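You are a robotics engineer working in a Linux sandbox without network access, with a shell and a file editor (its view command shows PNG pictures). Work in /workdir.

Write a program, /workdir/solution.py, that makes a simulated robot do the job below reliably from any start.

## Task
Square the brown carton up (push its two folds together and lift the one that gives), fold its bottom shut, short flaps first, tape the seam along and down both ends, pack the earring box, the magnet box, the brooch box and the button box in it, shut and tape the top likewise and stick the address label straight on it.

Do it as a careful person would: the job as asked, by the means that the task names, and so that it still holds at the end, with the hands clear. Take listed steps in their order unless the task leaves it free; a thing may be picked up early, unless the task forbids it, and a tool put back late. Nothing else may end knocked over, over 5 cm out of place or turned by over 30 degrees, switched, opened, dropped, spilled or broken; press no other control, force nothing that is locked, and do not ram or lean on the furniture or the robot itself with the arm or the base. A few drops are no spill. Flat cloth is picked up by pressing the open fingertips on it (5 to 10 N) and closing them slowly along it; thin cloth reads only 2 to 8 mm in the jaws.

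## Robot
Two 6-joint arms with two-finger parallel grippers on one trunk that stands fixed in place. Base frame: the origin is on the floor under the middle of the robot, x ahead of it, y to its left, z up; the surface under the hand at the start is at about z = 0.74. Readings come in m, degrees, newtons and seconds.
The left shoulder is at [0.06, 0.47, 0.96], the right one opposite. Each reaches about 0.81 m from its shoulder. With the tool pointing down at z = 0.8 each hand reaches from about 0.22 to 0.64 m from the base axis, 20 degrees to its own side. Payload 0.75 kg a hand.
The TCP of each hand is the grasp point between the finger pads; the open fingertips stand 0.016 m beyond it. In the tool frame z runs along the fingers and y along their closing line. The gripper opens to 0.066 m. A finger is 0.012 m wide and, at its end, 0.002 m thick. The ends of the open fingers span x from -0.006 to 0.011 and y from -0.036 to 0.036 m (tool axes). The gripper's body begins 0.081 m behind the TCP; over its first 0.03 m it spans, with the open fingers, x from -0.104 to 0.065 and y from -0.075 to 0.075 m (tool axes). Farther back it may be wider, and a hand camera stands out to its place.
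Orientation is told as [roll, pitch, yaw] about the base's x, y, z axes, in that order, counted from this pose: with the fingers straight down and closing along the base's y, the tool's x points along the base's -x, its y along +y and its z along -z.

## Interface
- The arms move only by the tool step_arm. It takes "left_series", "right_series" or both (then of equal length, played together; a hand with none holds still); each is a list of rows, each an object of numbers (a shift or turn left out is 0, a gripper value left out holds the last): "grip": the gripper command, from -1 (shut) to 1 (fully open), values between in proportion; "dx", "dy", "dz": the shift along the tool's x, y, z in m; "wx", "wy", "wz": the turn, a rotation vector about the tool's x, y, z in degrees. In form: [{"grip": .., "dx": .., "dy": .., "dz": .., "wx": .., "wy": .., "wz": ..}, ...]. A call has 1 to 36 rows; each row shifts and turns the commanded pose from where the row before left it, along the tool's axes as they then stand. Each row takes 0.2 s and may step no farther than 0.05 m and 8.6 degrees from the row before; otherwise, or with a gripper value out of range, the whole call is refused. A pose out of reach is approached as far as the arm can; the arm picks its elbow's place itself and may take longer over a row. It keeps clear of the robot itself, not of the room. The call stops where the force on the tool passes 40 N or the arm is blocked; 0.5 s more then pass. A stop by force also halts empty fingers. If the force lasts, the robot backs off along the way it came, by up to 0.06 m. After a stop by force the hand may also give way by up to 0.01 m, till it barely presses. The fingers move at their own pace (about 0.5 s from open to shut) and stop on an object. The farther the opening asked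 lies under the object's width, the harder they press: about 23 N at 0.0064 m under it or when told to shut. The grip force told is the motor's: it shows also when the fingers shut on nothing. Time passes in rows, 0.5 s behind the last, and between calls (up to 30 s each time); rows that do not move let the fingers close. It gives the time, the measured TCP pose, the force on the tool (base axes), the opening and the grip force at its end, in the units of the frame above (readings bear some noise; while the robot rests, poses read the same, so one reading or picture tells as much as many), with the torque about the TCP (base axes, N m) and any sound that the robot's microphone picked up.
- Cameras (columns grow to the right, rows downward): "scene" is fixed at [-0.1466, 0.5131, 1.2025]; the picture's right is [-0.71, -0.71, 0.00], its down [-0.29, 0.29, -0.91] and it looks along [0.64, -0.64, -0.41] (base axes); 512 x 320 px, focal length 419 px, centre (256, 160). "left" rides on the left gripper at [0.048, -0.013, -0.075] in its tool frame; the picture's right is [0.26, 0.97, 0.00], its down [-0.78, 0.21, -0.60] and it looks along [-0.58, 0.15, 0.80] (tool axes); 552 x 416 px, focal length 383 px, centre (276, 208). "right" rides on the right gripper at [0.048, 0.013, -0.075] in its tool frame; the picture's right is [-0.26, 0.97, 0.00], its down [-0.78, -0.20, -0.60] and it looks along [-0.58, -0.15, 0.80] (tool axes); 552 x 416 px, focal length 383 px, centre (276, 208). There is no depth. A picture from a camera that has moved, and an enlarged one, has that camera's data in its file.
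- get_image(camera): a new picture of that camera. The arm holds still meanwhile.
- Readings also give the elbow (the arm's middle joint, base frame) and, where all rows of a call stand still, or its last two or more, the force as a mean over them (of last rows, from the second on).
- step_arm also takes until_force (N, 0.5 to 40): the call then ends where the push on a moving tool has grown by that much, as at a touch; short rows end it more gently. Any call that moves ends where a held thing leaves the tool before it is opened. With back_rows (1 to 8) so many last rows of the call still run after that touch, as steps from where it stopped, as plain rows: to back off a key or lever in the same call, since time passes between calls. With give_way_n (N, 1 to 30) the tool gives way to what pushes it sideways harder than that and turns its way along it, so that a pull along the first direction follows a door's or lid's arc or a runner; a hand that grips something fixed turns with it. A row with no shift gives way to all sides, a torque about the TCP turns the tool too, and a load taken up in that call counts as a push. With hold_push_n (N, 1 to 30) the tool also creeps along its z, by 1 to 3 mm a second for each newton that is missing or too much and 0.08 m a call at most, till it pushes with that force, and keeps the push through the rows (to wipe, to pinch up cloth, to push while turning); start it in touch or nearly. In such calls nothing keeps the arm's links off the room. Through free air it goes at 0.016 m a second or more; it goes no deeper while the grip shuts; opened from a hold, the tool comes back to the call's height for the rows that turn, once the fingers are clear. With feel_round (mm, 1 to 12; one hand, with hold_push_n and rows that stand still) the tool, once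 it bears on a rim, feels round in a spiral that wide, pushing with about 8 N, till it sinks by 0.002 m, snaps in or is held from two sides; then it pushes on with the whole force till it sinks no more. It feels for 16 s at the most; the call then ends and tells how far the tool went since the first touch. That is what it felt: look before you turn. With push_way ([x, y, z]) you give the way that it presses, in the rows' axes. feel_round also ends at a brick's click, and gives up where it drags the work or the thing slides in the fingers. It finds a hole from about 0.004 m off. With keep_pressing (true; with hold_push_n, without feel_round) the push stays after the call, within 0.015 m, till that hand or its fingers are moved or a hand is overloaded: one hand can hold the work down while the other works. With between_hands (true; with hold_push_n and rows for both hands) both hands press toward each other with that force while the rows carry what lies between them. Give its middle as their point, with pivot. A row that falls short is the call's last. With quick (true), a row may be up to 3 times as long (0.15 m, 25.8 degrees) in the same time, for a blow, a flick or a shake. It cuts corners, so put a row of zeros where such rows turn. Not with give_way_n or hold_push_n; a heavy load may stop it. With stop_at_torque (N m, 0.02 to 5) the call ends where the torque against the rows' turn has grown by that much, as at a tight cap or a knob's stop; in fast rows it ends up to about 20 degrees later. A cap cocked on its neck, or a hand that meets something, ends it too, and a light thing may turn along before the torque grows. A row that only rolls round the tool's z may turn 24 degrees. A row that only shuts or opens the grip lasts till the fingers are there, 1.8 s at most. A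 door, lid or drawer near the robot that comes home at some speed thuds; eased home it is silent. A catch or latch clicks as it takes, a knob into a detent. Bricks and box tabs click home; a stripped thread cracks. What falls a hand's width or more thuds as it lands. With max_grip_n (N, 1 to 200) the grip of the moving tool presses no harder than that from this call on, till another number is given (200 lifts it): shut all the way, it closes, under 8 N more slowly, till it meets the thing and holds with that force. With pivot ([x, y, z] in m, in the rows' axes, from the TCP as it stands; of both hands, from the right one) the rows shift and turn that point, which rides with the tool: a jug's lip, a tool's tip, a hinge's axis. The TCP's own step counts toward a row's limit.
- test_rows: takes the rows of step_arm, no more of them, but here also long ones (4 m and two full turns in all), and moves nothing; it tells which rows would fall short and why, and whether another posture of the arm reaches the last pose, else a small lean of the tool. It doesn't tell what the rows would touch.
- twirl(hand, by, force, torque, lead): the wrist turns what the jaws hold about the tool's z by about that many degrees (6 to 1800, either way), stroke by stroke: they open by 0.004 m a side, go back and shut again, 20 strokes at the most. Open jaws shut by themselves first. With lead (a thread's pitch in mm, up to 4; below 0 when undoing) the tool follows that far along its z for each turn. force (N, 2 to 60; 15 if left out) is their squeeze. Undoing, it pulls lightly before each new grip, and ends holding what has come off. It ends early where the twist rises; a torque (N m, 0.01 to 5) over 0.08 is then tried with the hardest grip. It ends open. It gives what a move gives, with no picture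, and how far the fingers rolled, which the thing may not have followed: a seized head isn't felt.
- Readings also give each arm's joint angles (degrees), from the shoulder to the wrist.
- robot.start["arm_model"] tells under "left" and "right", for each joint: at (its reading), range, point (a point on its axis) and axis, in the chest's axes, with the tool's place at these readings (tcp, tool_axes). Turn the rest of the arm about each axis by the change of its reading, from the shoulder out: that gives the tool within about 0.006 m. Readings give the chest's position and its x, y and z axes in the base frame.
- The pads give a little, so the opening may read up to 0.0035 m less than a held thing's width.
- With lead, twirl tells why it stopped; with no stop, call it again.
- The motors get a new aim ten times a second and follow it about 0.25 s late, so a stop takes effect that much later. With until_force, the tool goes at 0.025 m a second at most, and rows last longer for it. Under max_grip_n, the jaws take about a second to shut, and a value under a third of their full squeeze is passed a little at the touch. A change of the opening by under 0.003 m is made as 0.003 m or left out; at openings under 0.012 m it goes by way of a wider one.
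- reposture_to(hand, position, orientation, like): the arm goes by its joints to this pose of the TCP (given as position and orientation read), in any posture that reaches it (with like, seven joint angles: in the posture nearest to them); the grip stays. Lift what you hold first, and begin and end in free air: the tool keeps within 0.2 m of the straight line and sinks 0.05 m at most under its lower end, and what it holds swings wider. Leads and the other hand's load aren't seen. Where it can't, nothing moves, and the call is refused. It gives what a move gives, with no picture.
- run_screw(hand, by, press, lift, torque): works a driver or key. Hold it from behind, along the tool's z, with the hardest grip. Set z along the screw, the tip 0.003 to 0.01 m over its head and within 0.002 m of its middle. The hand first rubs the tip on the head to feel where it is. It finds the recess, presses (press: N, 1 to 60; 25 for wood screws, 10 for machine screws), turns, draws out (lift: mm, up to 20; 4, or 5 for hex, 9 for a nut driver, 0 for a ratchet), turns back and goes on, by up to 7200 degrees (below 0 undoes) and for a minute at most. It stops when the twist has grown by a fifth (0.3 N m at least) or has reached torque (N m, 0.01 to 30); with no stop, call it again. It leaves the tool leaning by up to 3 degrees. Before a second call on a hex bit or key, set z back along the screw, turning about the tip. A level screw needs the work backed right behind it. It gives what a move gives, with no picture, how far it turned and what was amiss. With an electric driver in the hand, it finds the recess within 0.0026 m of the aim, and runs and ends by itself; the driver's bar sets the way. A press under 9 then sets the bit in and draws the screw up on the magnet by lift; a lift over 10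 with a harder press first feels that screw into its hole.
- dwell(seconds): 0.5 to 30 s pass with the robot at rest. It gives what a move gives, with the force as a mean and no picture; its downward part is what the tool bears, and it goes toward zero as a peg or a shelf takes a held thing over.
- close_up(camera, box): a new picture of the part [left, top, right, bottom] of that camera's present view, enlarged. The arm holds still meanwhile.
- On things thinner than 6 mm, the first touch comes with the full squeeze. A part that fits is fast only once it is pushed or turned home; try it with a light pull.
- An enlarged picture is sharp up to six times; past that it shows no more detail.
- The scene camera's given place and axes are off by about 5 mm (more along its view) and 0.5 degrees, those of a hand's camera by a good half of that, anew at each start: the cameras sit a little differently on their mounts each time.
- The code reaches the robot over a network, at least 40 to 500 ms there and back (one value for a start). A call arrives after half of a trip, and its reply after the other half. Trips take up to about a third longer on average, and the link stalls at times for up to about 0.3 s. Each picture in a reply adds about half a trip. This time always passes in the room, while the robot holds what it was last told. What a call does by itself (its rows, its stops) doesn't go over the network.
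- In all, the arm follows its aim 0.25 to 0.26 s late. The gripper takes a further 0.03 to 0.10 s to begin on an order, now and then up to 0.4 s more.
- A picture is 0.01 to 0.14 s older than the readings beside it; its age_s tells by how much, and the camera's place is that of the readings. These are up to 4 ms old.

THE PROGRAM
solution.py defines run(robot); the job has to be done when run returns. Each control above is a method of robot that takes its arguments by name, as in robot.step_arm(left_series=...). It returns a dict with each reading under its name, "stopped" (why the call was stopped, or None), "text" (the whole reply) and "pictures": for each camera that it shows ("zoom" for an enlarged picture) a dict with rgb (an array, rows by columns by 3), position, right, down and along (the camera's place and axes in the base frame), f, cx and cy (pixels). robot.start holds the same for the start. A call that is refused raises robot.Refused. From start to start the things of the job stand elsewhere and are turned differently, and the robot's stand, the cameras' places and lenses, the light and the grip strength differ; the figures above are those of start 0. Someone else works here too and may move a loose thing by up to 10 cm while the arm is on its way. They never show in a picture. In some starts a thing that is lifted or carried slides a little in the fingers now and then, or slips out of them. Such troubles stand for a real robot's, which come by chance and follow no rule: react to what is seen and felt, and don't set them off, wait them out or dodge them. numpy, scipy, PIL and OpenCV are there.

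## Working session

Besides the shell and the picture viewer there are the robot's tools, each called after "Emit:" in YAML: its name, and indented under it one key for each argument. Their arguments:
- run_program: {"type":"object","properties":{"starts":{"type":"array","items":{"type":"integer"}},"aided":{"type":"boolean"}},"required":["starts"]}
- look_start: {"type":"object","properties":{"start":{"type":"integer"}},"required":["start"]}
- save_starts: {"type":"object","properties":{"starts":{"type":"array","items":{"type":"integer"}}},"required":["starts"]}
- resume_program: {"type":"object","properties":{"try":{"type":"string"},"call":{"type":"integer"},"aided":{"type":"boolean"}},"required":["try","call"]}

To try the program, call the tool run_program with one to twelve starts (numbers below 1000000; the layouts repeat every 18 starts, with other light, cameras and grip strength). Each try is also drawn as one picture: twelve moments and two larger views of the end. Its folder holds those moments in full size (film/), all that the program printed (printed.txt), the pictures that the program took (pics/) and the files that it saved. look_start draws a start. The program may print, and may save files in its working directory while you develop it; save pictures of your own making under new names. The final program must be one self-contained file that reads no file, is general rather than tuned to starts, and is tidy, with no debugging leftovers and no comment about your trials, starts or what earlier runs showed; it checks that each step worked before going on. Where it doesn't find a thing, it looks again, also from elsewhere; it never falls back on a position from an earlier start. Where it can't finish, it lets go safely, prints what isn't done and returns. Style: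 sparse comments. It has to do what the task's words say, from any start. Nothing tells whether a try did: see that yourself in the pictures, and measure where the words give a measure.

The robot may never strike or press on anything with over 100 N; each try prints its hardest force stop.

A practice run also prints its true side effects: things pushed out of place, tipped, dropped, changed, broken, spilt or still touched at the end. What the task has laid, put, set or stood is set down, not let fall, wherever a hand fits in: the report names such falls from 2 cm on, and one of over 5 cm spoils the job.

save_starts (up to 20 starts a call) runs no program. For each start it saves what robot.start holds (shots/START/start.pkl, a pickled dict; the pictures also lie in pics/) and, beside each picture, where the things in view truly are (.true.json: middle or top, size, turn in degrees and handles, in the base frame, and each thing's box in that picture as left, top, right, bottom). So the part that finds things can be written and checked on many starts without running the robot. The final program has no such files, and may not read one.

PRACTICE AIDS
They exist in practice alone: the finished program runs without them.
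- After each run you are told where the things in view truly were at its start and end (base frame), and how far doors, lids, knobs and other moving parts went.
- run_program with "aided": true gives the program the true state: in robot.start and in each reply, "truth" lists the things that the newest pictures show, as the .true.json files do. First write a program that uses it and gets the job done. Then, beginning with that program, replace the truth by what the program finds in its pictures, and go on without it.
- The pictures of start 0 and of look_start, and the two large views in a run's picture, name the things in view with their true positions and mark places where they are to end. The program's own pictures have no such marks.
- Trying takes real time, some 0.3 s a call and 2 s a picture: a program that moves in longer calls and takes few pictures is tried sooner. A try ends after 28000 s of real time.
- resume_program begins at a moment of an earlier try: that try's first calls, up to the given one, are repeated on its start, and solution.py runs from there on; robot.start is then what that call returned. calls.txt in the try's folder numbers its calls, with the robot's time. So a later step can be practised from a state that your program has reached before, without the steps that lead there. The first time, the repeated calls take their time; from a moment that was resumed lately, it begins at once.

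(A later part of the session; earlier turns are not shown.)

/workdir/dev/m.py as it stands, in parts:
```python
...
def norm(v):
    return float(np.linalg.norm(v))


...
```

View /workdir/tmp/m.png

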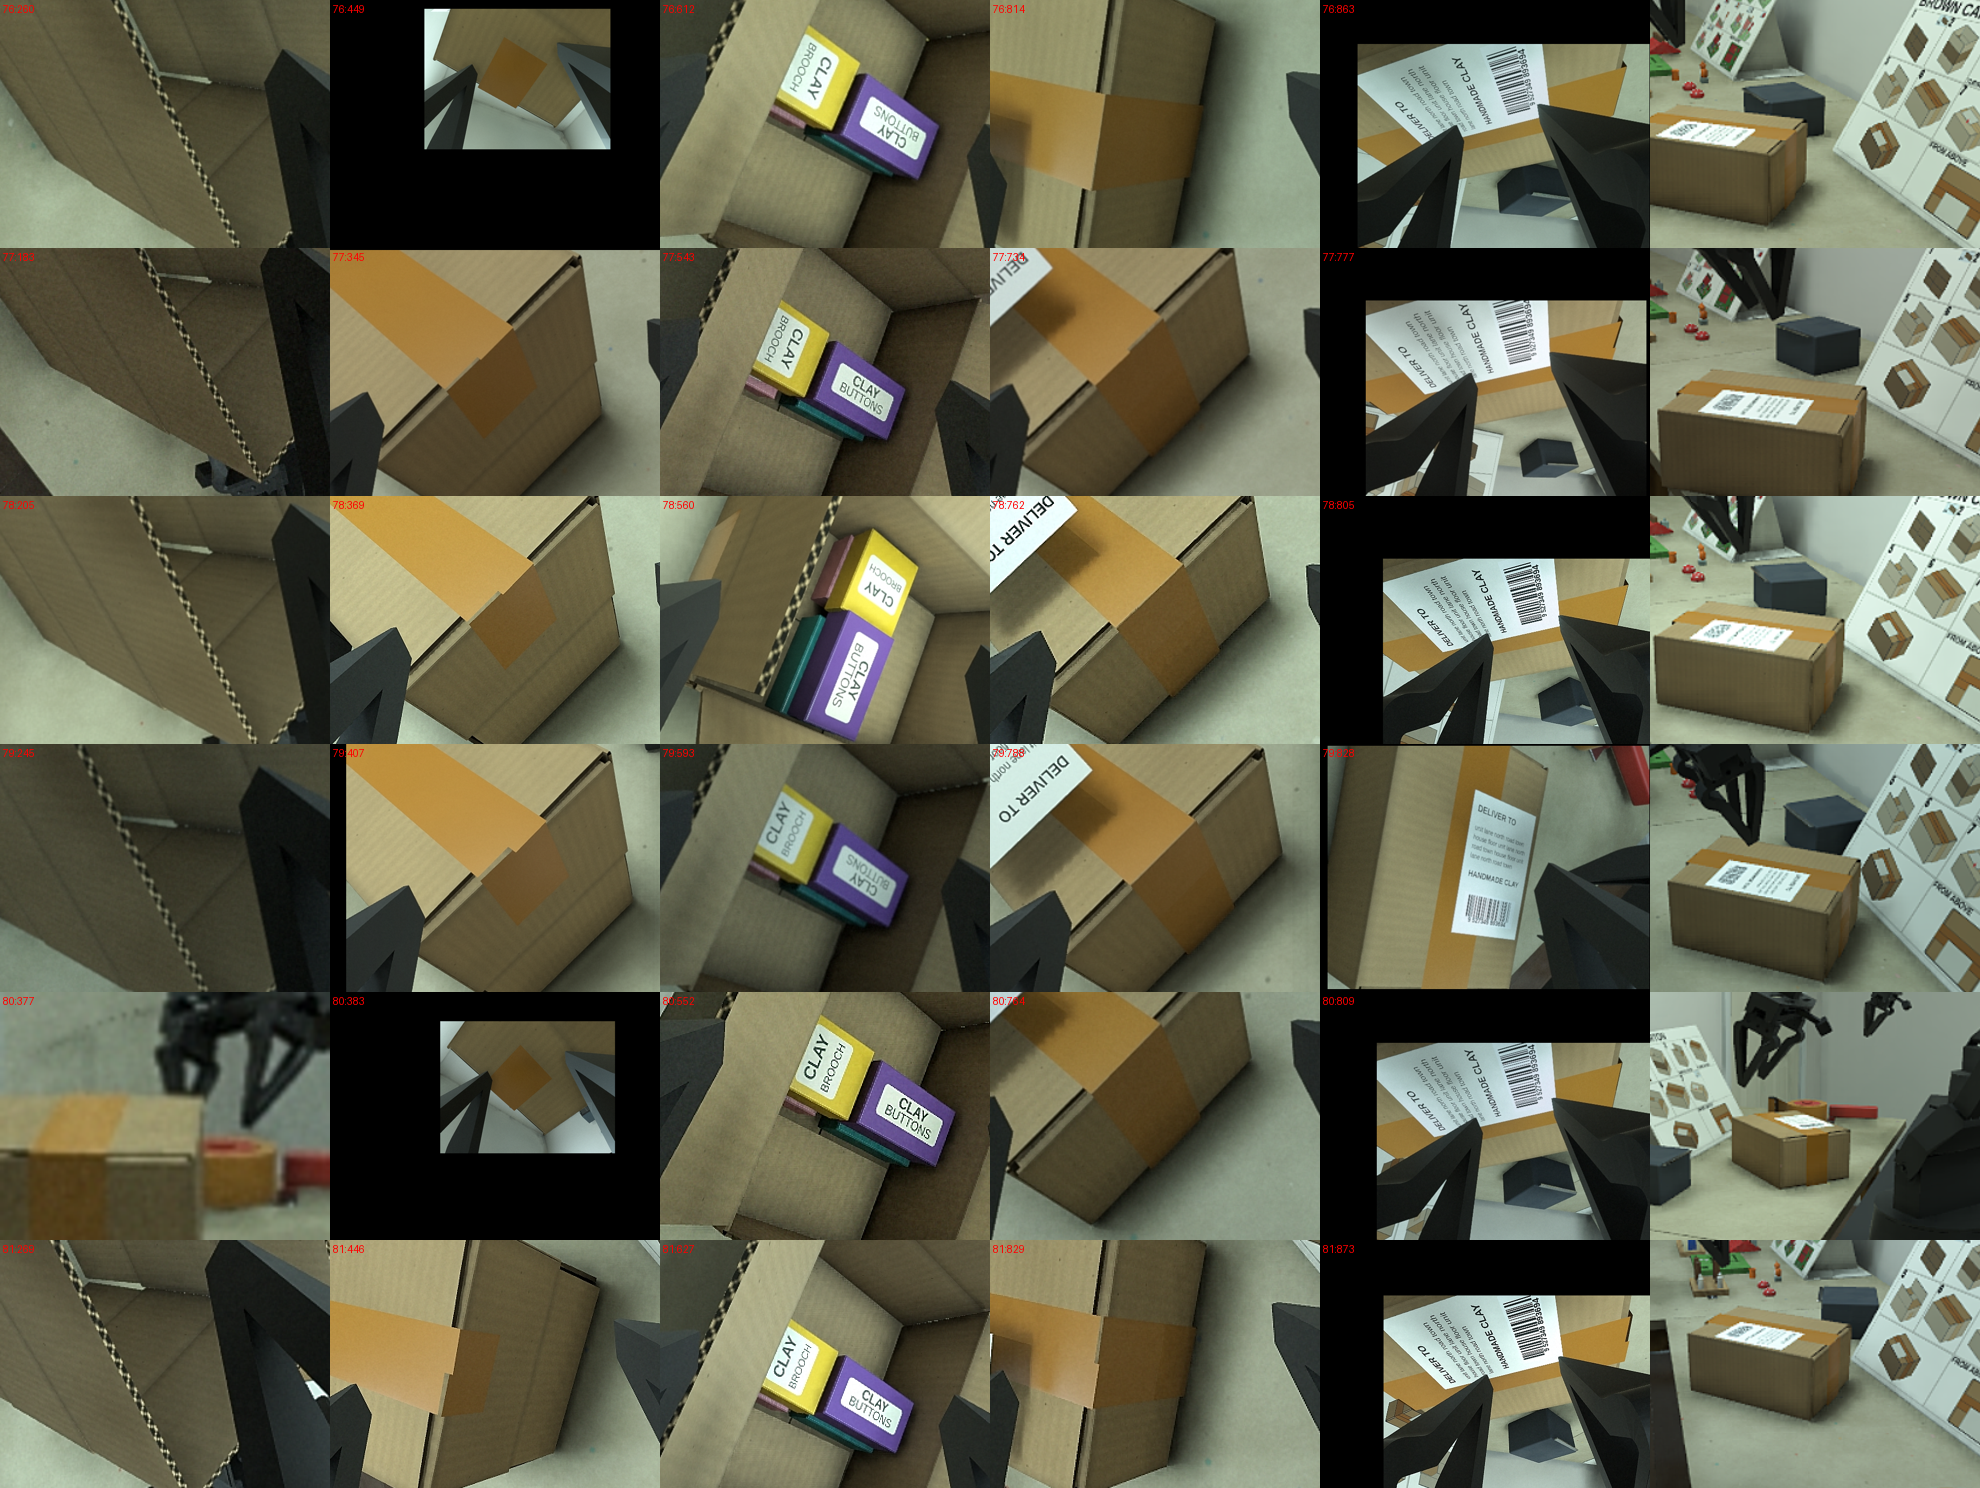

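```bash
cd /workdir && python3 - <<'EOF'
s=open('dev/check').read()
a=s.index("    sc=["); b=s.index("    blank=")
s=s[:a]+"""    near=lambda z:[p for p in P if -(p[2]-c+0.109*u-[0,0,z])@u>0.3*np.linalg.norm(p[2]-c+0.109*u-[0,0,z]) and sees(p,c-0.109*u+[0,0,z])]
    def orange(p,point):
        a=np.array(tile(p,point,0.03).convert('HSV')).reshape(-1,3).astype(int)
        return ((a[:,0]>15)&(a[:,0]<33)&(a[:,1]>130)).mean()
    best=lambda L,point:sorted(L,key=lambda p:orange(p,point))[-1:]
    sc=best([p for p in near(0.885) if end-25<p[0]<=end+12],c-0.109*u+[0,0,0.89])
    seam=sorted([p for p in P if end-25<p[0]<=end+6 and sees(p,c-0.1*u+[0,0,0.915],0.01) and sees(p,c+0.1*u+[0,0,0.915],0.01) and p[2][2]>0.98],key=lambda p:sum(orange(p,c+k*u+[0,0,0.915]) for k in(-.07,0,.07)))[-1:]
    nt=best([p for p in near(0.8) if p[0]>0.85*N],c-0.109*u+[0,0,0.81])
"""+s[b:]
s=s.replace("tiles.append(tile(sc[-1],c+[0,0,0.885],0.09) if sc else blank)","tiles.append(tile(seam[-1],c+[0,0,0.915],0.11) if seam else blank); tiles.append(tile(sc[-1],c-0.109*u+[0,0,0.885],0.08) if sc else blank)")
s=s.replace("    lb=[","    tiles.append(tile(nt[-1],c-0.109*u+[0,0,0.81],0.08) if nt else blank)\n    lb=[")
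s=s.replace("tiles.append(tile(lb[-1],np.array([0.4,-0.145,0.84]),0.1) if lb else blank)","")
s=s.replace("W,H=330,248","W,H=240,180")
open('dev/check','w').write(s)
EOF
dev/check 092 76 77 78 79 80 81 82 87 88 92 93
```

```text
(no output)
```

View /workdir/tmp/m.png

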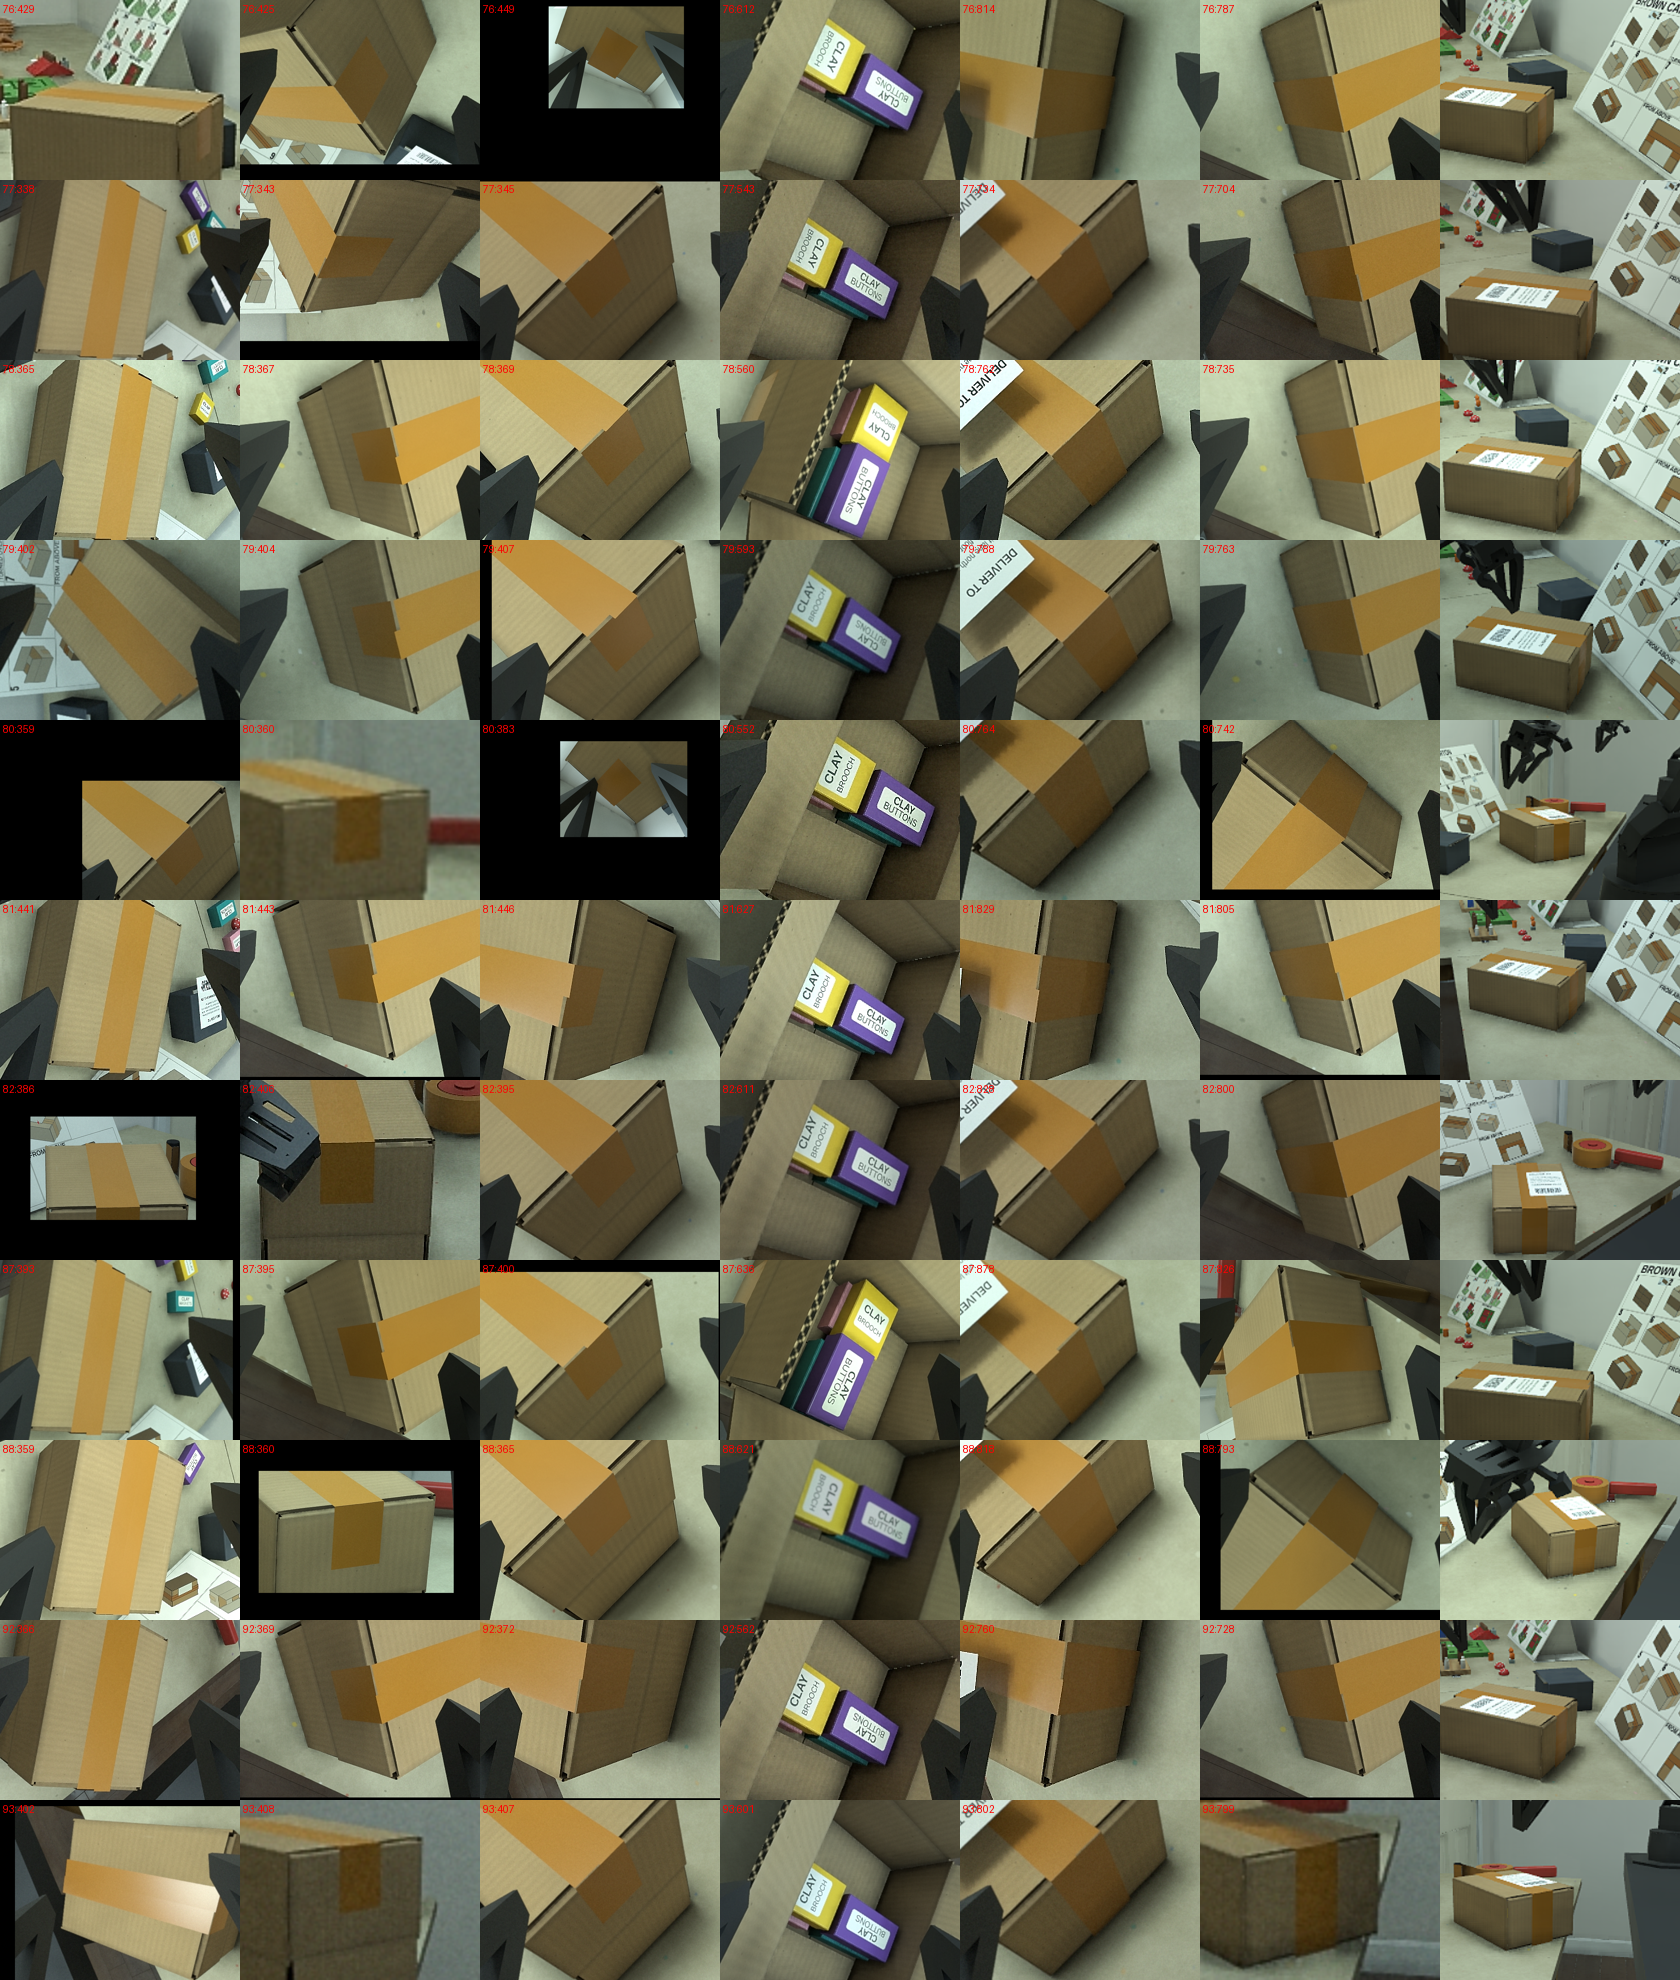

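```bash
cd /workdir; cat src/42_square.py; cat src/14_plan.py
```

```text
    # ------------------------------------------------------------ squaring up

    def feel_table(self, hand, pose):
        """How far above the pose the fingers stand when they touch the table."""
        self.press(hand, pose, -4 * Z, pose.p)
        return (self.arms[hand].now @ TIP - pose @ TIP)[2]

    def pin_way(self, carton, u, lean, level=0.0):
        """The left fingers pin the rim of the undermost flap, leaning away so that the flap above slides up past them."""
        R = spin(2, lean / 3) @ spin(0, 28) @ spin(1, -lean) @ DOWN
        return {'left': [carton.ground @ with_point(R, vec(0.003 + 0.008 * np.sign(lean), -0.002, 0.016), vec(u, v, z + level))
                         for v, z in ((-0.129, 0.035), (-0.1305, 0), (-0.129, 0.0065), (-0.118, 0.0065))]}

    def scoop_way(self, carton, tilt, level=0.0):
        """A right finger slips under the fold that gives and lifts it."""
        def finger(u, z, angle=0):
            R = spin(2, 90) @ spin(0, np.interp(angle, (0, 45), (tilt, 55))) @ DOWN
            return carton.ground @ with_point(R, TIP - 0.034 * Y, vec(u, -0.028, z + level))

        arc = [finger(0.106 + 0.142 * np.cos(np.radians(a)), 0.003 + 0.142 * np.sin(np.radians(a)), a) for a in range(0, 46, 5)]
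        return {'right': [finger(0.265, 0.035), finger(0.265, 0.0008), finger(0.263, 0.003)] + arc + arc[-2:2:-1] + [finger(0.275, 0.04, 10)]}

    def push_way(self, carton, azimuth, lean, level=(0, 0)):
        """The left fingers back one fold; the right ones push the other toward it and on past square."""
        ground = carton.ground
        R = spin(2, azimuth) @ spin(1, -lean) @ DOWN
        back = [ground @ with_point(R, TIP + 0.006 * X, vec(u, -0.025, z + level[0])) for u, z in ((-0.125, 0.04), (-0.12, 0.005), (-0.113, -0.001))]

        def fold(angle):
            return vec(0.107 + 0.152 * np.cos(np.radians(angle)), -0.025, 0.006 + level[1] + 0.15 * np.sin(np.radians(angle)))

        def finger(side, at):
            return ground @ with_point(spin(2, 90) @ spin(0, 28) @ DOWN, TIP + side * 0.0225 * Y, at)

        outer = lambda a, ahead=0.006: finger(-1, fold(a) - ahead * unit(fold(a) - fold(0) + 0.364 * X) - (0.006, 0, 0.015))
        inner = lambda a, deep: finger(1, fold(a) + (max(a - 95, 0) * 0.0005 - 0.046, 0, -deep))
        first = max(carton.shear, 12)
        over = [inner(a, 0) for a in np.linspace(91, 135, 12)] + [inner(a, 0.002) for a in np.linspace(135, 80, 8)] + [inner(80, -0.045)]
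        if first > 80:
            return {'right': [inner(first, deep) + 0.02 * ground.R[:, 0] for deep in (-0.045, -0.002)] + over}
        return {'left': back, 'right': [outer(first, -0.03) + 0.03 * Z, outer(first, -0.02)] + [outer(a) for a in np.linspace(first, 86, 14)] + over}

    PINS = [(abs(u + 0.01) * 5 + lean / 200, u, lean) for u in (-0.01, -0.04, 0.02) for lean in (0, 20, 35, 44)]
    SCOOPS = [(0, 42), (0.2, 34)]
    PUSHES = [(abs(azimuth) / 100 + (46 - lean) / 30, azimuth, lean) for azimuth in (0, 15, -15, 30) for lean in (46, 42)]

    def squarable(self, carton, spare):
        stages = [(self.pin_way, self.PINS, 0.0), (self.scoop_way, self.SCOOPS, 0.066)] if carton.shear < 8 else []
        low = {'carton': carton.sheared(min(carton.shear, 12))}
        return (self.room_to_square(carton) > spare
                and all(self.choose(lambda *choices: way(carton, *choices), options, gap, ['carton', 'table'], low, enough=0, least=35 * spare)
                        for way, options, gap in stages + [(self.push_way, self.PUSHES, {'left': 0, 'right': 0.045})]))

    def room_to_square(self, carton):
        return self.room_for(carton.sheared(2), carton.sheared(135)) - 0.001

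    def squaring_place(self, yaws, spare):
        """The nearest (x, y, yaw) with that much to spare, as far from the robot as is of use."""
        carton = self.carton
        x, y = carton.ground.p[:2]
        for to, yaw in sorted(product(np.arange(-0.21, 0, 0.015), yaws), key=lambda place: np.hypot(place[0] - y, (place[1] - carton.yaw) * 0.004)):
            out = next((out for out in np.arange(np.clip(x, 0.44, 0.45), 0.395, -0.0025)
                        if self.room_to_square(carton.laid(flat(out, to, yaw))) > spare), None)
            if out and self.squarable(carton.laid(flat(out, to, yaw)), spare):
                return out, to, yaw

    def drag_way(self, start, shift, pivot=0.0, angle=0.0, lean=0.0):
        """The right fingertips drag the carton, as it would lie shifted by start; the left ones hold the point it turns about."""
        carton = self.carton
        ground, upright = carton.ground + start, carton.shear > 70
        stops = [ground.about(ground @ (pivot * X), Z * angle * s) + shift * s for s in np.linspace(0, 1, 7)]
        if self.room_for(*map(carton.laid, stops[::2])) < min(0.005 if angle else 0.002, self.room_for(carton) - 0.001) or upright and angle:
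            return None
        at = vec(0, 0, 0.157) if upright else vec(0.19 if angle else 0.075, 0, 0.007)
        above = Z * (0.047 + 0.15 * np.sin(np.radians(carton.shear)) - at[2])
        tips = [stop @ with_point(spin(2, 90) @ DOWN, TIP, at) for stop in stops]
        ways = {'right': [tips[0] + above] + tips}
        if angle:
            pin = with_point(spin(2, -90) @ spin(1, -lean) @ DOWN, TIP + 0.006 * X, ground @ vec(pivot, 0, 0.007))
            ways['left'] = [pin + above, pin]
        return ways

    def drag(self, *move):
        upright = self.carton.shear > 70
        self.reach('carton', lambda: self.drag_way(0, *move), [(0,)], 'slide the carton', {'left': 0, 'right': 0.066}, ['table'],
                   lambda: {'carton': self.carton if upright else self.carton.sheared(2)})
        ways, force = self.drag_way(0, *move), {'left': 5, 'right': 5 if upright else 8}
        beyond = {hand: self.press(hand, poses[1], -force[hand] * Z, poses[1].p) for hand, poses in ways.items()}
        tips = ways['right'][1:]
        end = self.right.now.p + tips[-1].p - tips[0].p
        push = force['right'] * (0.4 * unit(tips[-1].p - tips[-2].p + 1e-9) - Z)
        self.move(right=[self.right.bearing(tip - beyond['right'] * Z, push) for tip in tips[1:]], step=0.01, twist=3, rest=1)
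        for attempt in range(2):
            short = np.clip(end - self.right.now.p, -0.01, 0.01) * (1, 1, 0)
            if norm(short) > 0.0015:
                self.move(right=self.right.goal + short, rest=1)
        carton = self.carton if upright else self.carton.sheared(min(self.carton.shear, 25))
        self.things['carton'] = carton.laid(tips[-1] @ tips[0].inv @ carton.ground)
        self.move(**{hand: self.arms[hand].now + (poses[0].p - poses[1].p) for hand, poses in ways.items()}, step=0.015, rest=1)
        self.observe('carton')

    def lay_out(self):
        """Brings the carton to where both hands have room to square it up."""
        for attempt in range(14):
            carton = self.carton
            if self.squarable(carton, 0.004 * (attempt == 0 and carton.shear < 8)):
                return
            same, others = [carton.yaw], range(-113, -76, 4)
            searches = (same, 0.008), (same, 0.004), (others, 0.008), (same, 0.0025), (others, 0.004), (same, 0.001), (others, 0.001)
            goal = next(filter(None, (self.squaring_place(*search) for search in searches)), None)
            if goal is None:
                break
            shift, angle = np.r_[goal[:2] - carton.ground.p[:2], 0], goal[2] - carton.yaw
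            turns = [(0.6 * (1 - share) + np.hypot(dx, dy) * 3 + 0.2 * bool(dx or dy), vec(dx, dy, 0), 0, pivot, angle * share, lean)
                     for dx, dy, share, pivot, lean in product((0, -0.02, 0.02, -0.045, 0.045), (0, 0.04, -0.04, 0.08), (1, 0.6, 0.3), (0.02, -0.07), (30, 46))]
            chosen = abs(angle) > 2 * (norm(shift) > 0.004) and self.choose(self.drag_way, turns, 0.0, ['carton', 'table'], enough=0.4, least=0.05)
            if chosen and not chosen[0][0].any():
                self.drag(*chosen[0][1:])
                continue
            shift = chosen[0][0] if chosen else shift
            slides = shift, shift * X, shift * Y, shift * Y - 0.015 * X, -0.02 * X, 0.02 * X
            self.drag(next((slide for slide in slides if norm(slide) > min(0.005, norm(shift) / 2) and self.drag_way(0, slide)), shift))
        raise Trouble('there is no room to square the carton up')

    def lift_fold(self, level):
        def way(u, lean, tilt):
            return self.pin_way(self.carton, u, lean, level[0]) | self.scoop_way(self.carton, tilt, level[1])

        options = [(cost + more, u, lean, tilt) for cost, u, lean in self.PINS for more, tilt in self.SCOOPS]
        choices = self.reach('carton', way, options, 'lift a fold', {'left': 0, 'right': 0.066}, ['table'])
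        for k, hand in enumerate(HANDS):
            level[k] += self.feel_table(hand, way(*choices)[hand][1])
        pin, scoop = way(*choices).values()
        self.move(left=pin[2] + 0.006 * Z, right=scoop[2] + 0.006 * Z)
        self.move(left=pin[2], right=scoop[2], rest=1)
        self.settle(*HANDS, within=0.001)
        self.move(left=pin[3], step=0.005, rest=1)
        self.press('left', pin[3] - 0.003 * Z, -9 * Z, pin[3] @ TIP)
        self.move(right=scoop[3], step=0.005, rest=1)
        self.move(right=scoop[4:], step=0.012, rest=1)
        self.move(left=[pin[2] + 0.008 * Z, pin[0]], rest=1)
        self.things['carton'] = self.carton.sheared(15)

    def push_folds(self, level):
        way = lambda *choices: self.push_way(self.carton, *choices, level)
        ways = way(*self.reach('carton', way, self.PUSHES, 'push the folds together', {'left': 0, 'right': 0.045}, ['table'],
                               lambda: {'carton': self.carton.sheared(min(self.carton.shear, 12))}))
        back, push = ways.get('left'), ways['right']
        self.move(left=back and back[1:], right=[push[1]] * 2, step=0.01, rest=1)
        self.move(right=push[2:-20], step=0.015, rest=1)
        # Past square, only the friction under a firm downward push keeps the carton from sliding.
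        tip = TIP + 0.0225 * Y
        beyond = self.press('right', push[-21], -14 * Z, push[-21] @ tip)
        self.things['carton'] = self.carton.sheared(91)
        if back:
            self.move(left=[back[1] + 0.01 * Z, back[0]], step=0.015, rest=1)
            self.withdraw('left')
        self.move(right=[self.right.bearing(pose - beyond * Z, -force * Z, pose @ tip)
                         for pose, force in zip(push[-20:-9], np.interp(range(11), (4, 10), (14, 6)))], step=0.006, rest=1)
        self.call('dwell', seconds=5)
        self.move(right=push[-9:], step=0.015, rest=1)
        self.things['carton'] = self.carton.sheared(88)

    def square(self):
        level = [0.0, 0.0]
        for attempt in range(9):
            if abs(self.carton.shear - 90) < 3 + attempt:
                return
            self.lay_out()
            (self.lift_fold if self.carton.shear < 8 else self.push_folds)(level)
            self.observe('carton')
        raise Trouble('the carton does not square up')


# ---------------------------------------------------------------- planning

class Room:
    """What one arm has to keep clear of; only its fingers and their load may meet what it is to touch."""

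    def __init__(self, rig, hand, touch=(), instead=None, beside=None):
        self.arm = rig.arms[hand]
        blocks = {name: thing.blocks() for name, thing in {**rig.things, **(instead or {})}.items() if thing}
        self.everything = Solid([b for group in blocks.values() for b in group])
        self.untouchable = Solid([b for name, group in blocks.items() if name not in touch for b in group])
        other = rig.arms[HANDS[1 - HANDS.index(hand)]]
        beside = [other.q] if beside is None else beside
        self.others = [[np.concatenate(part) for part in zip(*(other.body(q - offset) for q in beside))] for offset in (0, other.offset)]
        self.trunk = Solid(blocks['robot'])

    def clearance(self, qs, gap=None):
        centres, radii = self.arm.body(np.atleast_2d(qs), gap)
        gaps = [solid.distance(centres[:, part].reshape(-1, 3)).reshape(len(centres), -1) - radii[part]
                for solid, part in ((self.everything, np.s_[:27]), (self.untouchable, np.s_[27:]))]
        gaps.append(between((centres[:, :7], radii[:7]), (centres[:, 12:], radii[12:])))
        # The robot guards itself by its readings, so those need room as well.
        read = self.arm.body(np.atleast_2d(qs) - self.arm.offset, gap)[0]
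        gaps.append(self.trunk.distance(read[:, 7:27].reshape(-1, 3)).reshape(len(read), -1) - radii[7:27] + 0.004)
        gaps += [between((mine, radii), other) - 0.008 for mine, other in zip((centres, read), self.others) if other]
        return np.hstack(gaps).min(1)

    def rate(self, poses, gap=None):
        """The better wrist posture for a way through the poses, as (score, joint angles); below 0 it can't be done."""
        best = -9.0, None
        for q in self.arm.postures(poses[0]):
            if self.arm.margin(q) < 0:
                continue
            qs = self.arm.track(poses, q)
            slack = min(self.arm.margin(qs) / 12, (self.arm.bend(qs).min() - 10) / 15, 1)
            if slack > max(best[0], 0) - 0.3:
                slack = min(slack, self.clearance(qs, gap).min() / 0.02)
                if slack > 0:
                    slack *= 1 - np.abs(q - self.arm.q).sum() / 4000
            if slack > best[0]:
                best = slack, qs
        return best

    def path(self, start, goal, margin, run_up, attempts, lean=0.2):
        """Corners of a joint space path that keeps the margin: near its ends only what these have, through the straight wrist more."""
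        arm, rng = self.arm, np.random.default_rng(0)
        ends = np.array([start, goal])
        given = self.clearance(ends) - 0.002
        least = arm.uprightness(ends).min() - lean

        def free(a, b):
            qs = np.linspace(a, b, int(np.abs(b - a) @ arm.SWEEP / 0.015) + 2)
            way = np.abs(qs[:, None] - ends) @ arm.SWEEP
            need = np.minimum(given + 0.08 * way, np.maximum(given, 0.006) + 0.08 * np.maximum(way - run_up, 0)).min(1, initial=margin)
            need += 0.02 * (arm.bend(qs) < min(9, arm.bend(ends).min()))
            return (all((self.clearance(qs[k::4]) >= need[k::4]).all() for k in range(min(4, len(qs))))
                    and arm.uprightness(qs).min() > least)

        def trace(tree, k):
            return [] if k is None else trace(tree, tree[k][1]) + [tree[k][0]]

        def grow(tree, to, reach):
            k = int((np.abs(np.array([node[0] for node in tree]) - to) @ arm.SWEEP).argmin())
            share = min(1.0, reach / (np.abs(to - tree[k][0]) @ arm.SWEEP + 1e-9))
            q = tree[k][0] + (to - tree[k][0]) * share
            if free(tree[k][0], q):
                tree.append((q, k))
                return q

        if free(start, goal):
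            return [start, goal]
        trees = [(start, None)], [(goal, None)]
        for attempt in range(attempts):
            mine, theirs = trees[attempt % 2], trees[1 - attempt % 2]
            if attempt < 16 or attempt % 6 < 2:
                near = mine[rng.integers(len(mine))][0]
                pose = arm.forward(near)
                to = arm.inverse(pose + rng.uniform(0.03, 0.1) * unit(Z - rng.random() * pose.R[:, 2] + rng.normal(size=3) * min(attempt / 60, 0.6)), near)
            else:
                spread = vec(15, 20, 20, 20, 20, 20) * rng.uniform(0.2, 1.5 + attempt / 300)
                to = start + (goal - start) * rng.integers(3) / 2 + rng.normal(size=6) * spread - vec(0, 10, 0, 0, 0, 0)
            q = grow(mine, np.clip(to, arm.LOW + vec(8, 60, 30, 8, 8, 8), arm.HIGH - 8), rng.choice([0.08, 0.25, 1.0]))
            if q is not None and grow(theirs, q, 9.0) is not None:
                corners = trace(trees[0], len(trees[0]) - 1) + trace(trees[1], len(trees[1]) - 1)[-2::-1]
                for _ in range(40):
                    i, j = sorted(rng.integers(len(corners) - 1, size=2))
                    a, b = (corners[k] + (corners[k + 1] - corners[k]) * rng.random() for k in (i, j))
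                    if i < j and len(corners) - (j - i) < 6 and free(a, b):
                        corners[i + 1:j + 1] = a, b
                    k = rng.integers(len(corners))
                    if 0 < k < len(corners) - 1 and free(corners[k - 1], corners[k + 1]):
                        del corners[k]
                return corners


def between(a, b):
    """For each sphere of a, the gap to the nearest sphere of b."""
    squares = (b[0] ** 2).sum(-1)[..., None] + (a[0] ** 2).sum(-1)[..., None, :] - 2 * b[0] @ np.swapaxes(a[0], -1, -2)
    return (np.sqrt(np.abs(squares)) - b[1][:, None]).min(-2) - a[1]


def each(value, hand):
    return value.get(hand) if isinstance(value, dict) else value


class Mover(Rig):
    """Adds moves that keep clear of the known things."""

    def __init__(self, robot):
        super().__init__(robot)
        self.things = fixtures(self)

    def travel(self, hand, q, gap=None):
        arm, room = self.arms[hand], Room(self, hand)
        pace = 0.024 if arm.load else 0.035
        if gap is not None and abs(gap - arm.gap) > 0.003:
            for where in (arm.q, q, self.home(hand)):
                spare = [room.clearance(where, g)[0] for g in np.linspace(arm.gap, gap, 4)]
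                if min(spare) > min(0.012, max(spare)) - 0.002:
                    break
            self.travel(hand, where)
            self.grip(hand, gap)
        # Now and then the arm strays from a way that passes through the straight wrist.
        for attempt in range(4):
            with suppress(Strayed):
                return None if np.array_equal(q, arm.q) else self.play({hand: self.route(room, q, pace)}, rest=1)
        raise Trouble(f'the {hand} arm does not follow its way')

    @staticmethod
    def route(room, q, pace):
        arm, track = room.arm, []
        searches = (0.025, 0, 200), (0.023, 0.2, 1000), (0.01, 0.2, 3000), (0.02, 0.2, 1000, 2)
        corners = next(filter(None, (room.path(arm.q, q, *search) for search in searches)), None)
        if corners is None:
            raise Trouble(f'no free way for the {arm.name} arm')
        arm.bias = np.zeros(6)
        for a, b in zip(corners, corners[1:]):
            tips = arm.body(np.linspace(a, b, 9))[0][:, 10:]
            length = np.linalg.norm(np.diff(tips, axis=0), axis=2).max(1).sum()
            track += list(np.linspace(a, b, int(max(length / pace, np.abs(b - a).max() / (200 * pace))) + 2)[1:]) + [b]
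        return track

    def choose(self, way, options, gap=None, touch=(), instead=None, beside=(), enough=0.85, least=0.0):
        """The best of the options (cost, *choices), for which way gives each hand's poses; as (choices, joint tracks)."""
        rooms, best = {}, (least, None)
        for cost, *choices in sorted(options, key=lambda option: option[0]):
            if best[1] and best[0] > enough * (1 - cost):
                break
            score, tracks, ways = 1 - cost, {}, way(*choices)
            for hand, poses in (ways or {}).items():
                if hand not in rooms:
                    rooms[hand] = Room(self, hand, touch, instead, beside)
                slack, tracks[hand] = rooms[hand].rate(poses, each(gap, hand))
                score = min(score, slack * (1 - cost))
                if score <= best[0]:
                    break
            if ways and score > best[0]:
                best = score, (choices, tracks)
        return best[1]

    def enter(self, way, options, what, gap=None, touch=(), instead=None, beside=(), enough=0.85):
        """Goes to the first poses of the best option and gives its choices; the other arm makes room unless it works beside."""
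        chosen = self.choose(way, options, gap, touch, instead, beside, enough)
        if chosen is None:
            raise Trouble(f'no way to {what}')
        choices, tracks = chosen
        for hand, other in (HANDS, HANDS[::-1]):
            if other in tracks and not len(beside):
                needed = tracks[other][:1] if hand in tracks else tracks[other]
                centres, radii = self.arms[other].body(needed)
                if between((centres, radii), self.arms[hand].body(self.arms[hand].q)).min() < 0.04:
                    self.withdraw(hand)
        for hand, qs in tracks.items():
            self.travel(hand, qs[0], each(gap, hand))
        return choices

    def home(self, hand):
        arm = self.arms[hand]
        return min(arm.postures(Pose((0.3, 0.36 * arm.side, 1.02), rpy(0, -25, 0))), key=lambda q: norm(q - arm.q))

    def withdraw(self, hand):
        self.travel(hand, self.home(hand))
```

```bash
cd /workdir && awk '$2>640 && $2<900 {printf "%s:%d%s ", $1,$2,substr($4,1,1)}' runs/092_start88/calls.txt; echo; cat dev/dry; cat dev/all
```

```text
330:644s 331:647s 332:647g 333:647g 334:648c 335:649s 336:650s 337:651s 338:652s 339:657s 340:659s 341:659g 342:659g 343:660c 344:660g 345:669s 346:672s 347:681s 348:686s 349:686g 350:687g 351:687c 352:688s 353:689s 354:690s 355:692s 356:698s 357:700s 358:700g 359:700g 360:701c 361:706g 362:707s 363:713s 364:719s 365:719c 366:723s 367:723g 368:723g 369:731g 370:735s 371:735c 372:738s 373:738g 374:739g 375:747g 376:750s 377:750c 378:754s 379:754g 380:754g 381:762g 382:765s 383:765c 384:769s 385:769g 386:769g 387:770g 388:777s 389:784s 390:784g 391:784g 392:784c 393:786s 394:786s 395:787s 396:788s 397:790s 398:797s 399:798s 400:798g 401:799g 402:799c 403:799g 404:800c 405:800c 406:809s 407:814s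 408:814g 409:814c 410:823s 411:825s 412:829s 413:829g 414:830g 415:830c 416:831s 417:832s 418:833s 419:834s 420:836s 421:839s 422:840s 423:840g 424:841g 425:841c 426:842g 427:843s 428:845s 429:845g 430:845g 431:845c 432:846s 433:847s 434:849s 435:852s 436:854s 437:854g 438:854g 439:855c 440:855g 441:861s 442:864s 443:869s 444:871s 445:871g 446:871g 447:871c 448:873s 449:874s 450:878s 451:882d 452:885s 453:886g 454:886g 455:886c 456:887g 457:890s 458:898s 459:898c 460:898c 461:899c 
#!/bin/bash
cd /workdir/tmp; DRY=${1:-1} python3 -B -c "
import runpy; runpy.run_path('/workdir/solution.py')['run'](None); print('dry ok')" 2>&1 | tail -${2:-25} | cut -c1-220
#!/usr/bin/env python3
# all [-v] layouts... : dry run of the whole job
import sys, os; os.environ['DRY']='1'; os.environ['OMP_NUM_THREADS']='1'; os.environ['OPENBLAS_NUM_THREADS']='1'; sys.path.insert(0,'/workdir/dev')
from t import *
import io, contextlib, traceback
from multiprocessing import Pool
a=sys.argv[1:]; last_='label'
first_='clear'
if a and a[0][0].isalpha(): last_=a.pop(0)
if a and a[0][0].isalpha(): first_,last_=last_,a.pop(0)
def one(n):
    out=io.StringIO(); t0=time.time()
    with contextlib.redirect_stdout(out):
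        os.environ['LAYOUT']=str(n)+'f'*('FAULT' in os.environ); g=begin(None,f'see_{n}'); names=NAMES
        if first_!='clear':
            ck=f'dry_{names[names.index(first_)-1]}_{n}'
            if not os.path.exists(f'/workdir/ck/{ck}.pkl'): return f'{n}: no checkpoint'
            g=begin(None,ck)
        try:
            if 'FAULT' in os.environ:
                rng=np.random.default_rng(int(os.environ['FAULT'])*100+n); at=sorted(rng.integers(g.n+3,400,size=3).tolist()); play=Rig.play
                def faulty(s,tracks,**k):
                    if at and s.n>=at[0]:
                        at.pop(0); cut=int(rng.integers(1,len(next(iter(tracks.values())))+1)); play(s,{h:t[:cut] for h,t in tracks.items()},**k)
                        for h in tracks:
                            if s.arms[h].load and s.arms[h].load[0] in BOXES and rng.random()<0.3: s.arms[h].gap=0.0; builtins.print('SLIP')
                        raise Trouble('injected')
                    return play(s,tracks,**k)
                Rig.play=faulty
                try: whole(g,first_)
                finally: Rig.play=play
                L=out.getvalue().split('\n'); T=[l[8:70]+' @'+L[i+1][9:].replace(' > move > play','').replace(' > travel','').replace(' > enter','')[:60] for i,l in enumerate(L) if l.startswith('TROUBLE') and 'injected' not in l]
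                end='ok' if 'UNDONE []' in out.getvalue() and not T else ('done' if 'UNDONE []' in out.getvalue() else 'UNDONE')+''.join('\n    '+t for t in T[:3])
            else: steps(g,first_,last_); end='ok'
        except Trouble as e: end=str(e)
        except Exception: end=traceback.format_exc().strip().split('\n')[-1][:120]; builtins.print(traceback.format_exc())
    s=out.getvalue(); open(f'/workdir/tmp/dry_{n}.txt','w').write(s)
    L=s.split('\n'); step=[l for l in L if l.startswith('==')][-1]
    return f'{n}: {step} {end} ({time.time()-t0:.0f}s)'+''.join('\n     '+l[:210] for l in [l for l in L if 'WHY' in l][-int(os.environ.get('W',1)):] if end!='ok')
with Pool(2) as p:
    for r in p.imap(one,[int(x) for x in a] or range(18)): builtins.print(r,flush=True)
```

```bash
cd /workdir && sed -n 90,200p dev/h.py; ls ck | grep -c dry_seal_; sed -n '/== turn/,/== fill/p' tmp/dry_16.txt | cut -c1-200; ls ck | grep "seal_\(16\|34\|52\|70\)"
```

```text
    V = {int(os.path.basename(f).split('_')[0]): pickle.load(open(f, 'rb')) for f in sorted(glob.glob(run + '/v/*.pkl'))}
    for v in V.values():
        v.free = v.free.astype(np.float32) if hasattr(v, 'free') else np.where(v.clear, 9, 0).astype(np.float32)
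    return dict(sorted(V.items()))
def sheet(ims, cols=3, scale=1.0, out='/workdir/tmp/m.png', labels=None):
    from PIL import Image, ImageDraw
    L = []
    for i, a in enumerate(ims):
        lab = labels[i] if labels else ''
        if hasattr(a, 'rgb'): lab = lab or f'{getattr(a, "n", "")} {getattr(a, "name", "")}'; a = a.rgb
        im = Image.fromarray(a).convert('RGB'); im = im.resize((int(im.width * scale), int(im.height * scale)), Image.LANCZOS)
        ImageDraw.Draw(im).text((3, 3), lab, fill=(255, 255, 0)); L.append(im)
    w = max(i.width for i in L); rows = [L[i:i + cols] for i in range(0, len(L), cols)]; hs = [max(i.height for i in r) for r in rows]
    W = Image.new('RGB', (w * min(cols, len(L)), sum(hs)))
    for j, r in enumerate(rows):
        for i, im in enumerate(r): W.paste(im, (i * w, sum(hs[:j])))
    W.save(out)
def up(v, k):
    w = Stub(); w.rgb = cv2.resize(cv2.convertScaleAbs(v.rgb, alpha=1.25), None, fx=k, fy=k, interpolation=cv2.INTER_CUBIC); w.v = v; w.k = k; w.n = getattr(v, 'n', ''); w.name = getattr(v, 'name', '')
    return w
def line(w, P, col=(255, 0, 0), closed=False):
    P = np.asarray(P)
    if (((P - w.v.pose.p) @ w.v.pose.R[:, 2]) < 0.005).any(): return
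    uv = (w.v.project(P) + 0.5) * w.k - 0.5
    cv2.polylines(w.rgb, [np.round(np.clip(uv, -9000, 9000) * 16).astype(np.int32)], closed, col, 1, cv2.LINE_AA, 4)
def cuboid(w, T, lo, hi, col=(255, 0, 0)):
    for z in (lo[2], hi[2]): line(w, T @ np.array([[lo[0], lo[1], z], [hi[0], lo[1], z], [hi[0], hi[1], z], [lo[0], hi[1], z]]), col, True)
    for x in (lo[0], hi[0]):
        for y in (lo[1], hi[1]): line(w, T @ np.array([[x, y, lo[2]], [x, y, hi[2]]]), col)
def tpose(t): return Pose(t['centre'], turn(Z * t['yaw']))
def cam_mount(g, hand):
    a0 = Pose(g.start0[hand + '_position'], rpy(*g.start0[hand + '_orientation']))
    return a0.inv @ Camera(g.start0['pictures'][hand]).pose @ g.arms[hand].mount
def shot(g, hand, p, half):
    a = g.arms[hand]; v = Camera(g.start0['pictures'][hand]); v.pose = a.now @ cam_mount(g, hand)
    c = v.project(p); r = v.f * half / norm(p - v.pose.p)
    return g.look(hand, [max(0, c[0] - 1.33 * r), max(0, c[1] - r), min(552, c[0] + 1.33 * r), min(416, c[1] + r)])
def gaze(g, hand, R, at, dist):
    """tool pose with axes R whose camera sees `at` between the fingertips"""
    M = cam_mount(g, hand); d = unit(vec(-0.012, 0, 0.016) - M.p)
    return Pose(at - R @ (M.p + d * dist), R)
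def rect(v, T, z, x0, x1, y0, y1, res=0.0005, grid=0.02):
    xs = np.arange(x0, x1, res); ys = np.arange(y1, y0, -res)
    P = np.stack([*np.meshgrid(xs, ys), np.full((len(ys), len(xs)), z)], -1)
    uv = v.project(T @ P).astype(np.float32)
    im = cv2.remap(cv2.convertScaleAbs(v.rgb, alpha=1.25), uv[..., 0], uv[..., 1], cv2.INTER_LINEAR)
    if grid:
        for x in np.arange(np.ceil(x0 / grid), x1 / grid) * grid:
            c = int(round((x - x0) / res)); im[::3, min(c, im.shape[1] - 1)] = (0, 255, 255); cv2.putText(im, f'{x*1000:.0f}', (c + 1, 9), 0, 0.3, (255, 255, 0))
        for y in np.arange(np.ceil(y0 / grid), y1 / grid) * grid:
            c = int(round((y1 - y) / res)); im[min(c, im.shape[0] - 1), ::3] = (0, 255, 255); cv2.putText(im, f'{y*1000:.0f}', (0, c - 1), 0, 0.3, (255, 255, 0))
    return im
DRY = bool(os.environ.get('DRY'))
if DRY:
    _play = Rig.play
    def play(s, tracks, **k):
        for h, t in tracks.items():
            a = s.arms[h]; Q = np.array([a.q] + t); mg = [a.margin(q) for q in Q]; i = int(np.argmin(mg))
            jump = np.abs(np.diff(Q, axis=0)).max()
            flag = mg[i] < 3 or jump > 14 or np.abs(Q[:, 4]).min() < 8
            if flag or os.environ['DRY'] == '2': builtins.print(f"#{s.n + 1} {h[0]} n={len(t)} end {np.round(Q[-1]).astype(int)} margin {mg[i]:.0f} at {np.round(Q[i]).astype(int)} jump {jump:.0f} q5min {np.abs(Q[:, 4]).min():.0f} {'<<<' if flag else ''}")
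        return _play(s, tracks, **k)
    Rig.play = play
    def call(s, name, **k):
        s.n += 1; s.rips += 1
        for a in s.arms.values(): a.read_q = a.q - a.offset; a.read = a.forward(a.read_q)
        return dict(s.reading, stopped=None, text='', pictures={n: s.start0['pictures'][k.get('camera', 'scene')] for n in ('left', 'right', 'scene', 'zoom')})
    Rig.call = call
    _rep = Rig.reposture
    def mark(s, name, **k):
        if 'LAYOUT' in os.environ: pickle.dump(s, open(f"/workdir/ck/dry_{name.rsplit('_', 1)[0]}_{os.environ['LAYOUT']}.pkl", 'wb'))
    def show(*a): pass
    def state(*a): pass
def why(g, hand, poses, gap=None, touch=(), instead=None, beside=()):
    a = g.arms[hand]; out = []
    for q in a.postures(poses[0]):
        qs = a.track(poses, q); c, r = a.body(qs, each(gap, hand)); worst = []
        for name, t in {**g.things, **(instead or {})}.items():
            if not t: continue
            d = Solid(t.blocks()).distance(c.reshape(-1, 3)).reshape(len(c), -1) - r
            if name in touch: d = d[:, :27]
            worst.append((round(d.min() * 1000), name, int(d.min(0).argmin()), f'{d.min(1).argmin()}/{len(qs)}'))
        o = g.arms[HANDS[1 - HANDS.index(hand)]]
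        for k, oq in enumerate(beside): d = between((c, r), o.body(oq)) - 0.01; worst.append((round(d.min() * 1000), 'arm', int(d.min(0).argmin()), k))
        k = int(np.argmin([a.margin(x) for x in qs]))
        out.append(f'm {a.margin(qs):.0f} {np.round(qs[k]).astype(int)} q5 {np.abs(qs[:, 4]).min():.0f} {min(worst)}')
    return ' | '.join(out)
def short(o): return re.sub(r'<bound method Job.(\w+) of [^>]*>>', r'\1', short_(o))
def short_(o): return re.sub(r'np.(?:float|int)64\(([^)]*)\)', r'\1', re.sub(r'(\.\d{3})\d+', r'\1', str(o)))
_enter = Mover.enter
def enter_(s, way, options, what, gap=None, touch=(), instead=None, beside=(), **k):
    t0 = time.process_time(); keep = Mover.choose; got = []
    def choose(*a, **kk):
        r = keep(*a, **kk); Mover.choose = keep
        if r:
            sc = {h[0]: (round(s.arms[h].margin(qs)), round(1000 * Room(s, h, touch, instead, beside).clearance(qs, each(gap, h)).min())) for h, qs in r[1].items()}
            print(f'#{s.n} {what}:', short(r[0]), str(sc).replace("'", ''), f'{time.process_time() - t0:.0f}s')
        else:
            shown = 0
            for o in sorted(options, key=lambda o: o[0]):
                w = way(*o[1:])
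                if w and shown < 3:
                    shown += 1
                    for h, p in w.items(): print('  WHY', what, short(o), h, why(s, h, p, gap, touch, instead, beside))
        return r
    Mover.choose = choose
    return _enter(s, way, options, what, gap, touch, instead, beside, **k)
Mover.enter = enter_
_path = Room.path
def path_(s, a, b, margin, u, n, *more):
    r = _path(s, a, b, margin, u, n, *more); c = s.clearance(np.array([a, b])) * 1000
26
== turn 183
#183 move the carton: [(0.425, -0.03, -88), (1, 32, 30, 0)] {l: (22, 25), r: (26, 43)} 0s
#191 move the carton: [(0.425, -0.03, -88), (-90, 16, 0)] {l: (17, 19), r: (16, 27)} 0s
#192 l n=25 end [-27  35 119  57 -63  24] margin 24 at [-30  44  59 -33  70 -67] jump 7 q5min 2 <<<
#194 r n=32 end [ 16  34 119 -72 -69 -21] margin 24 at [ 40   2 121  34  35 148] jump 7 q5min 0 <<<
#199 move the carton: [(0.425, -0.03, -88), (-180, 16, -15)] {l: (13, 9), r: (13, 9)} 1s
== fill 205
dry_seal_16.pkl
seal_34.pkl
seal_70.pkl
```

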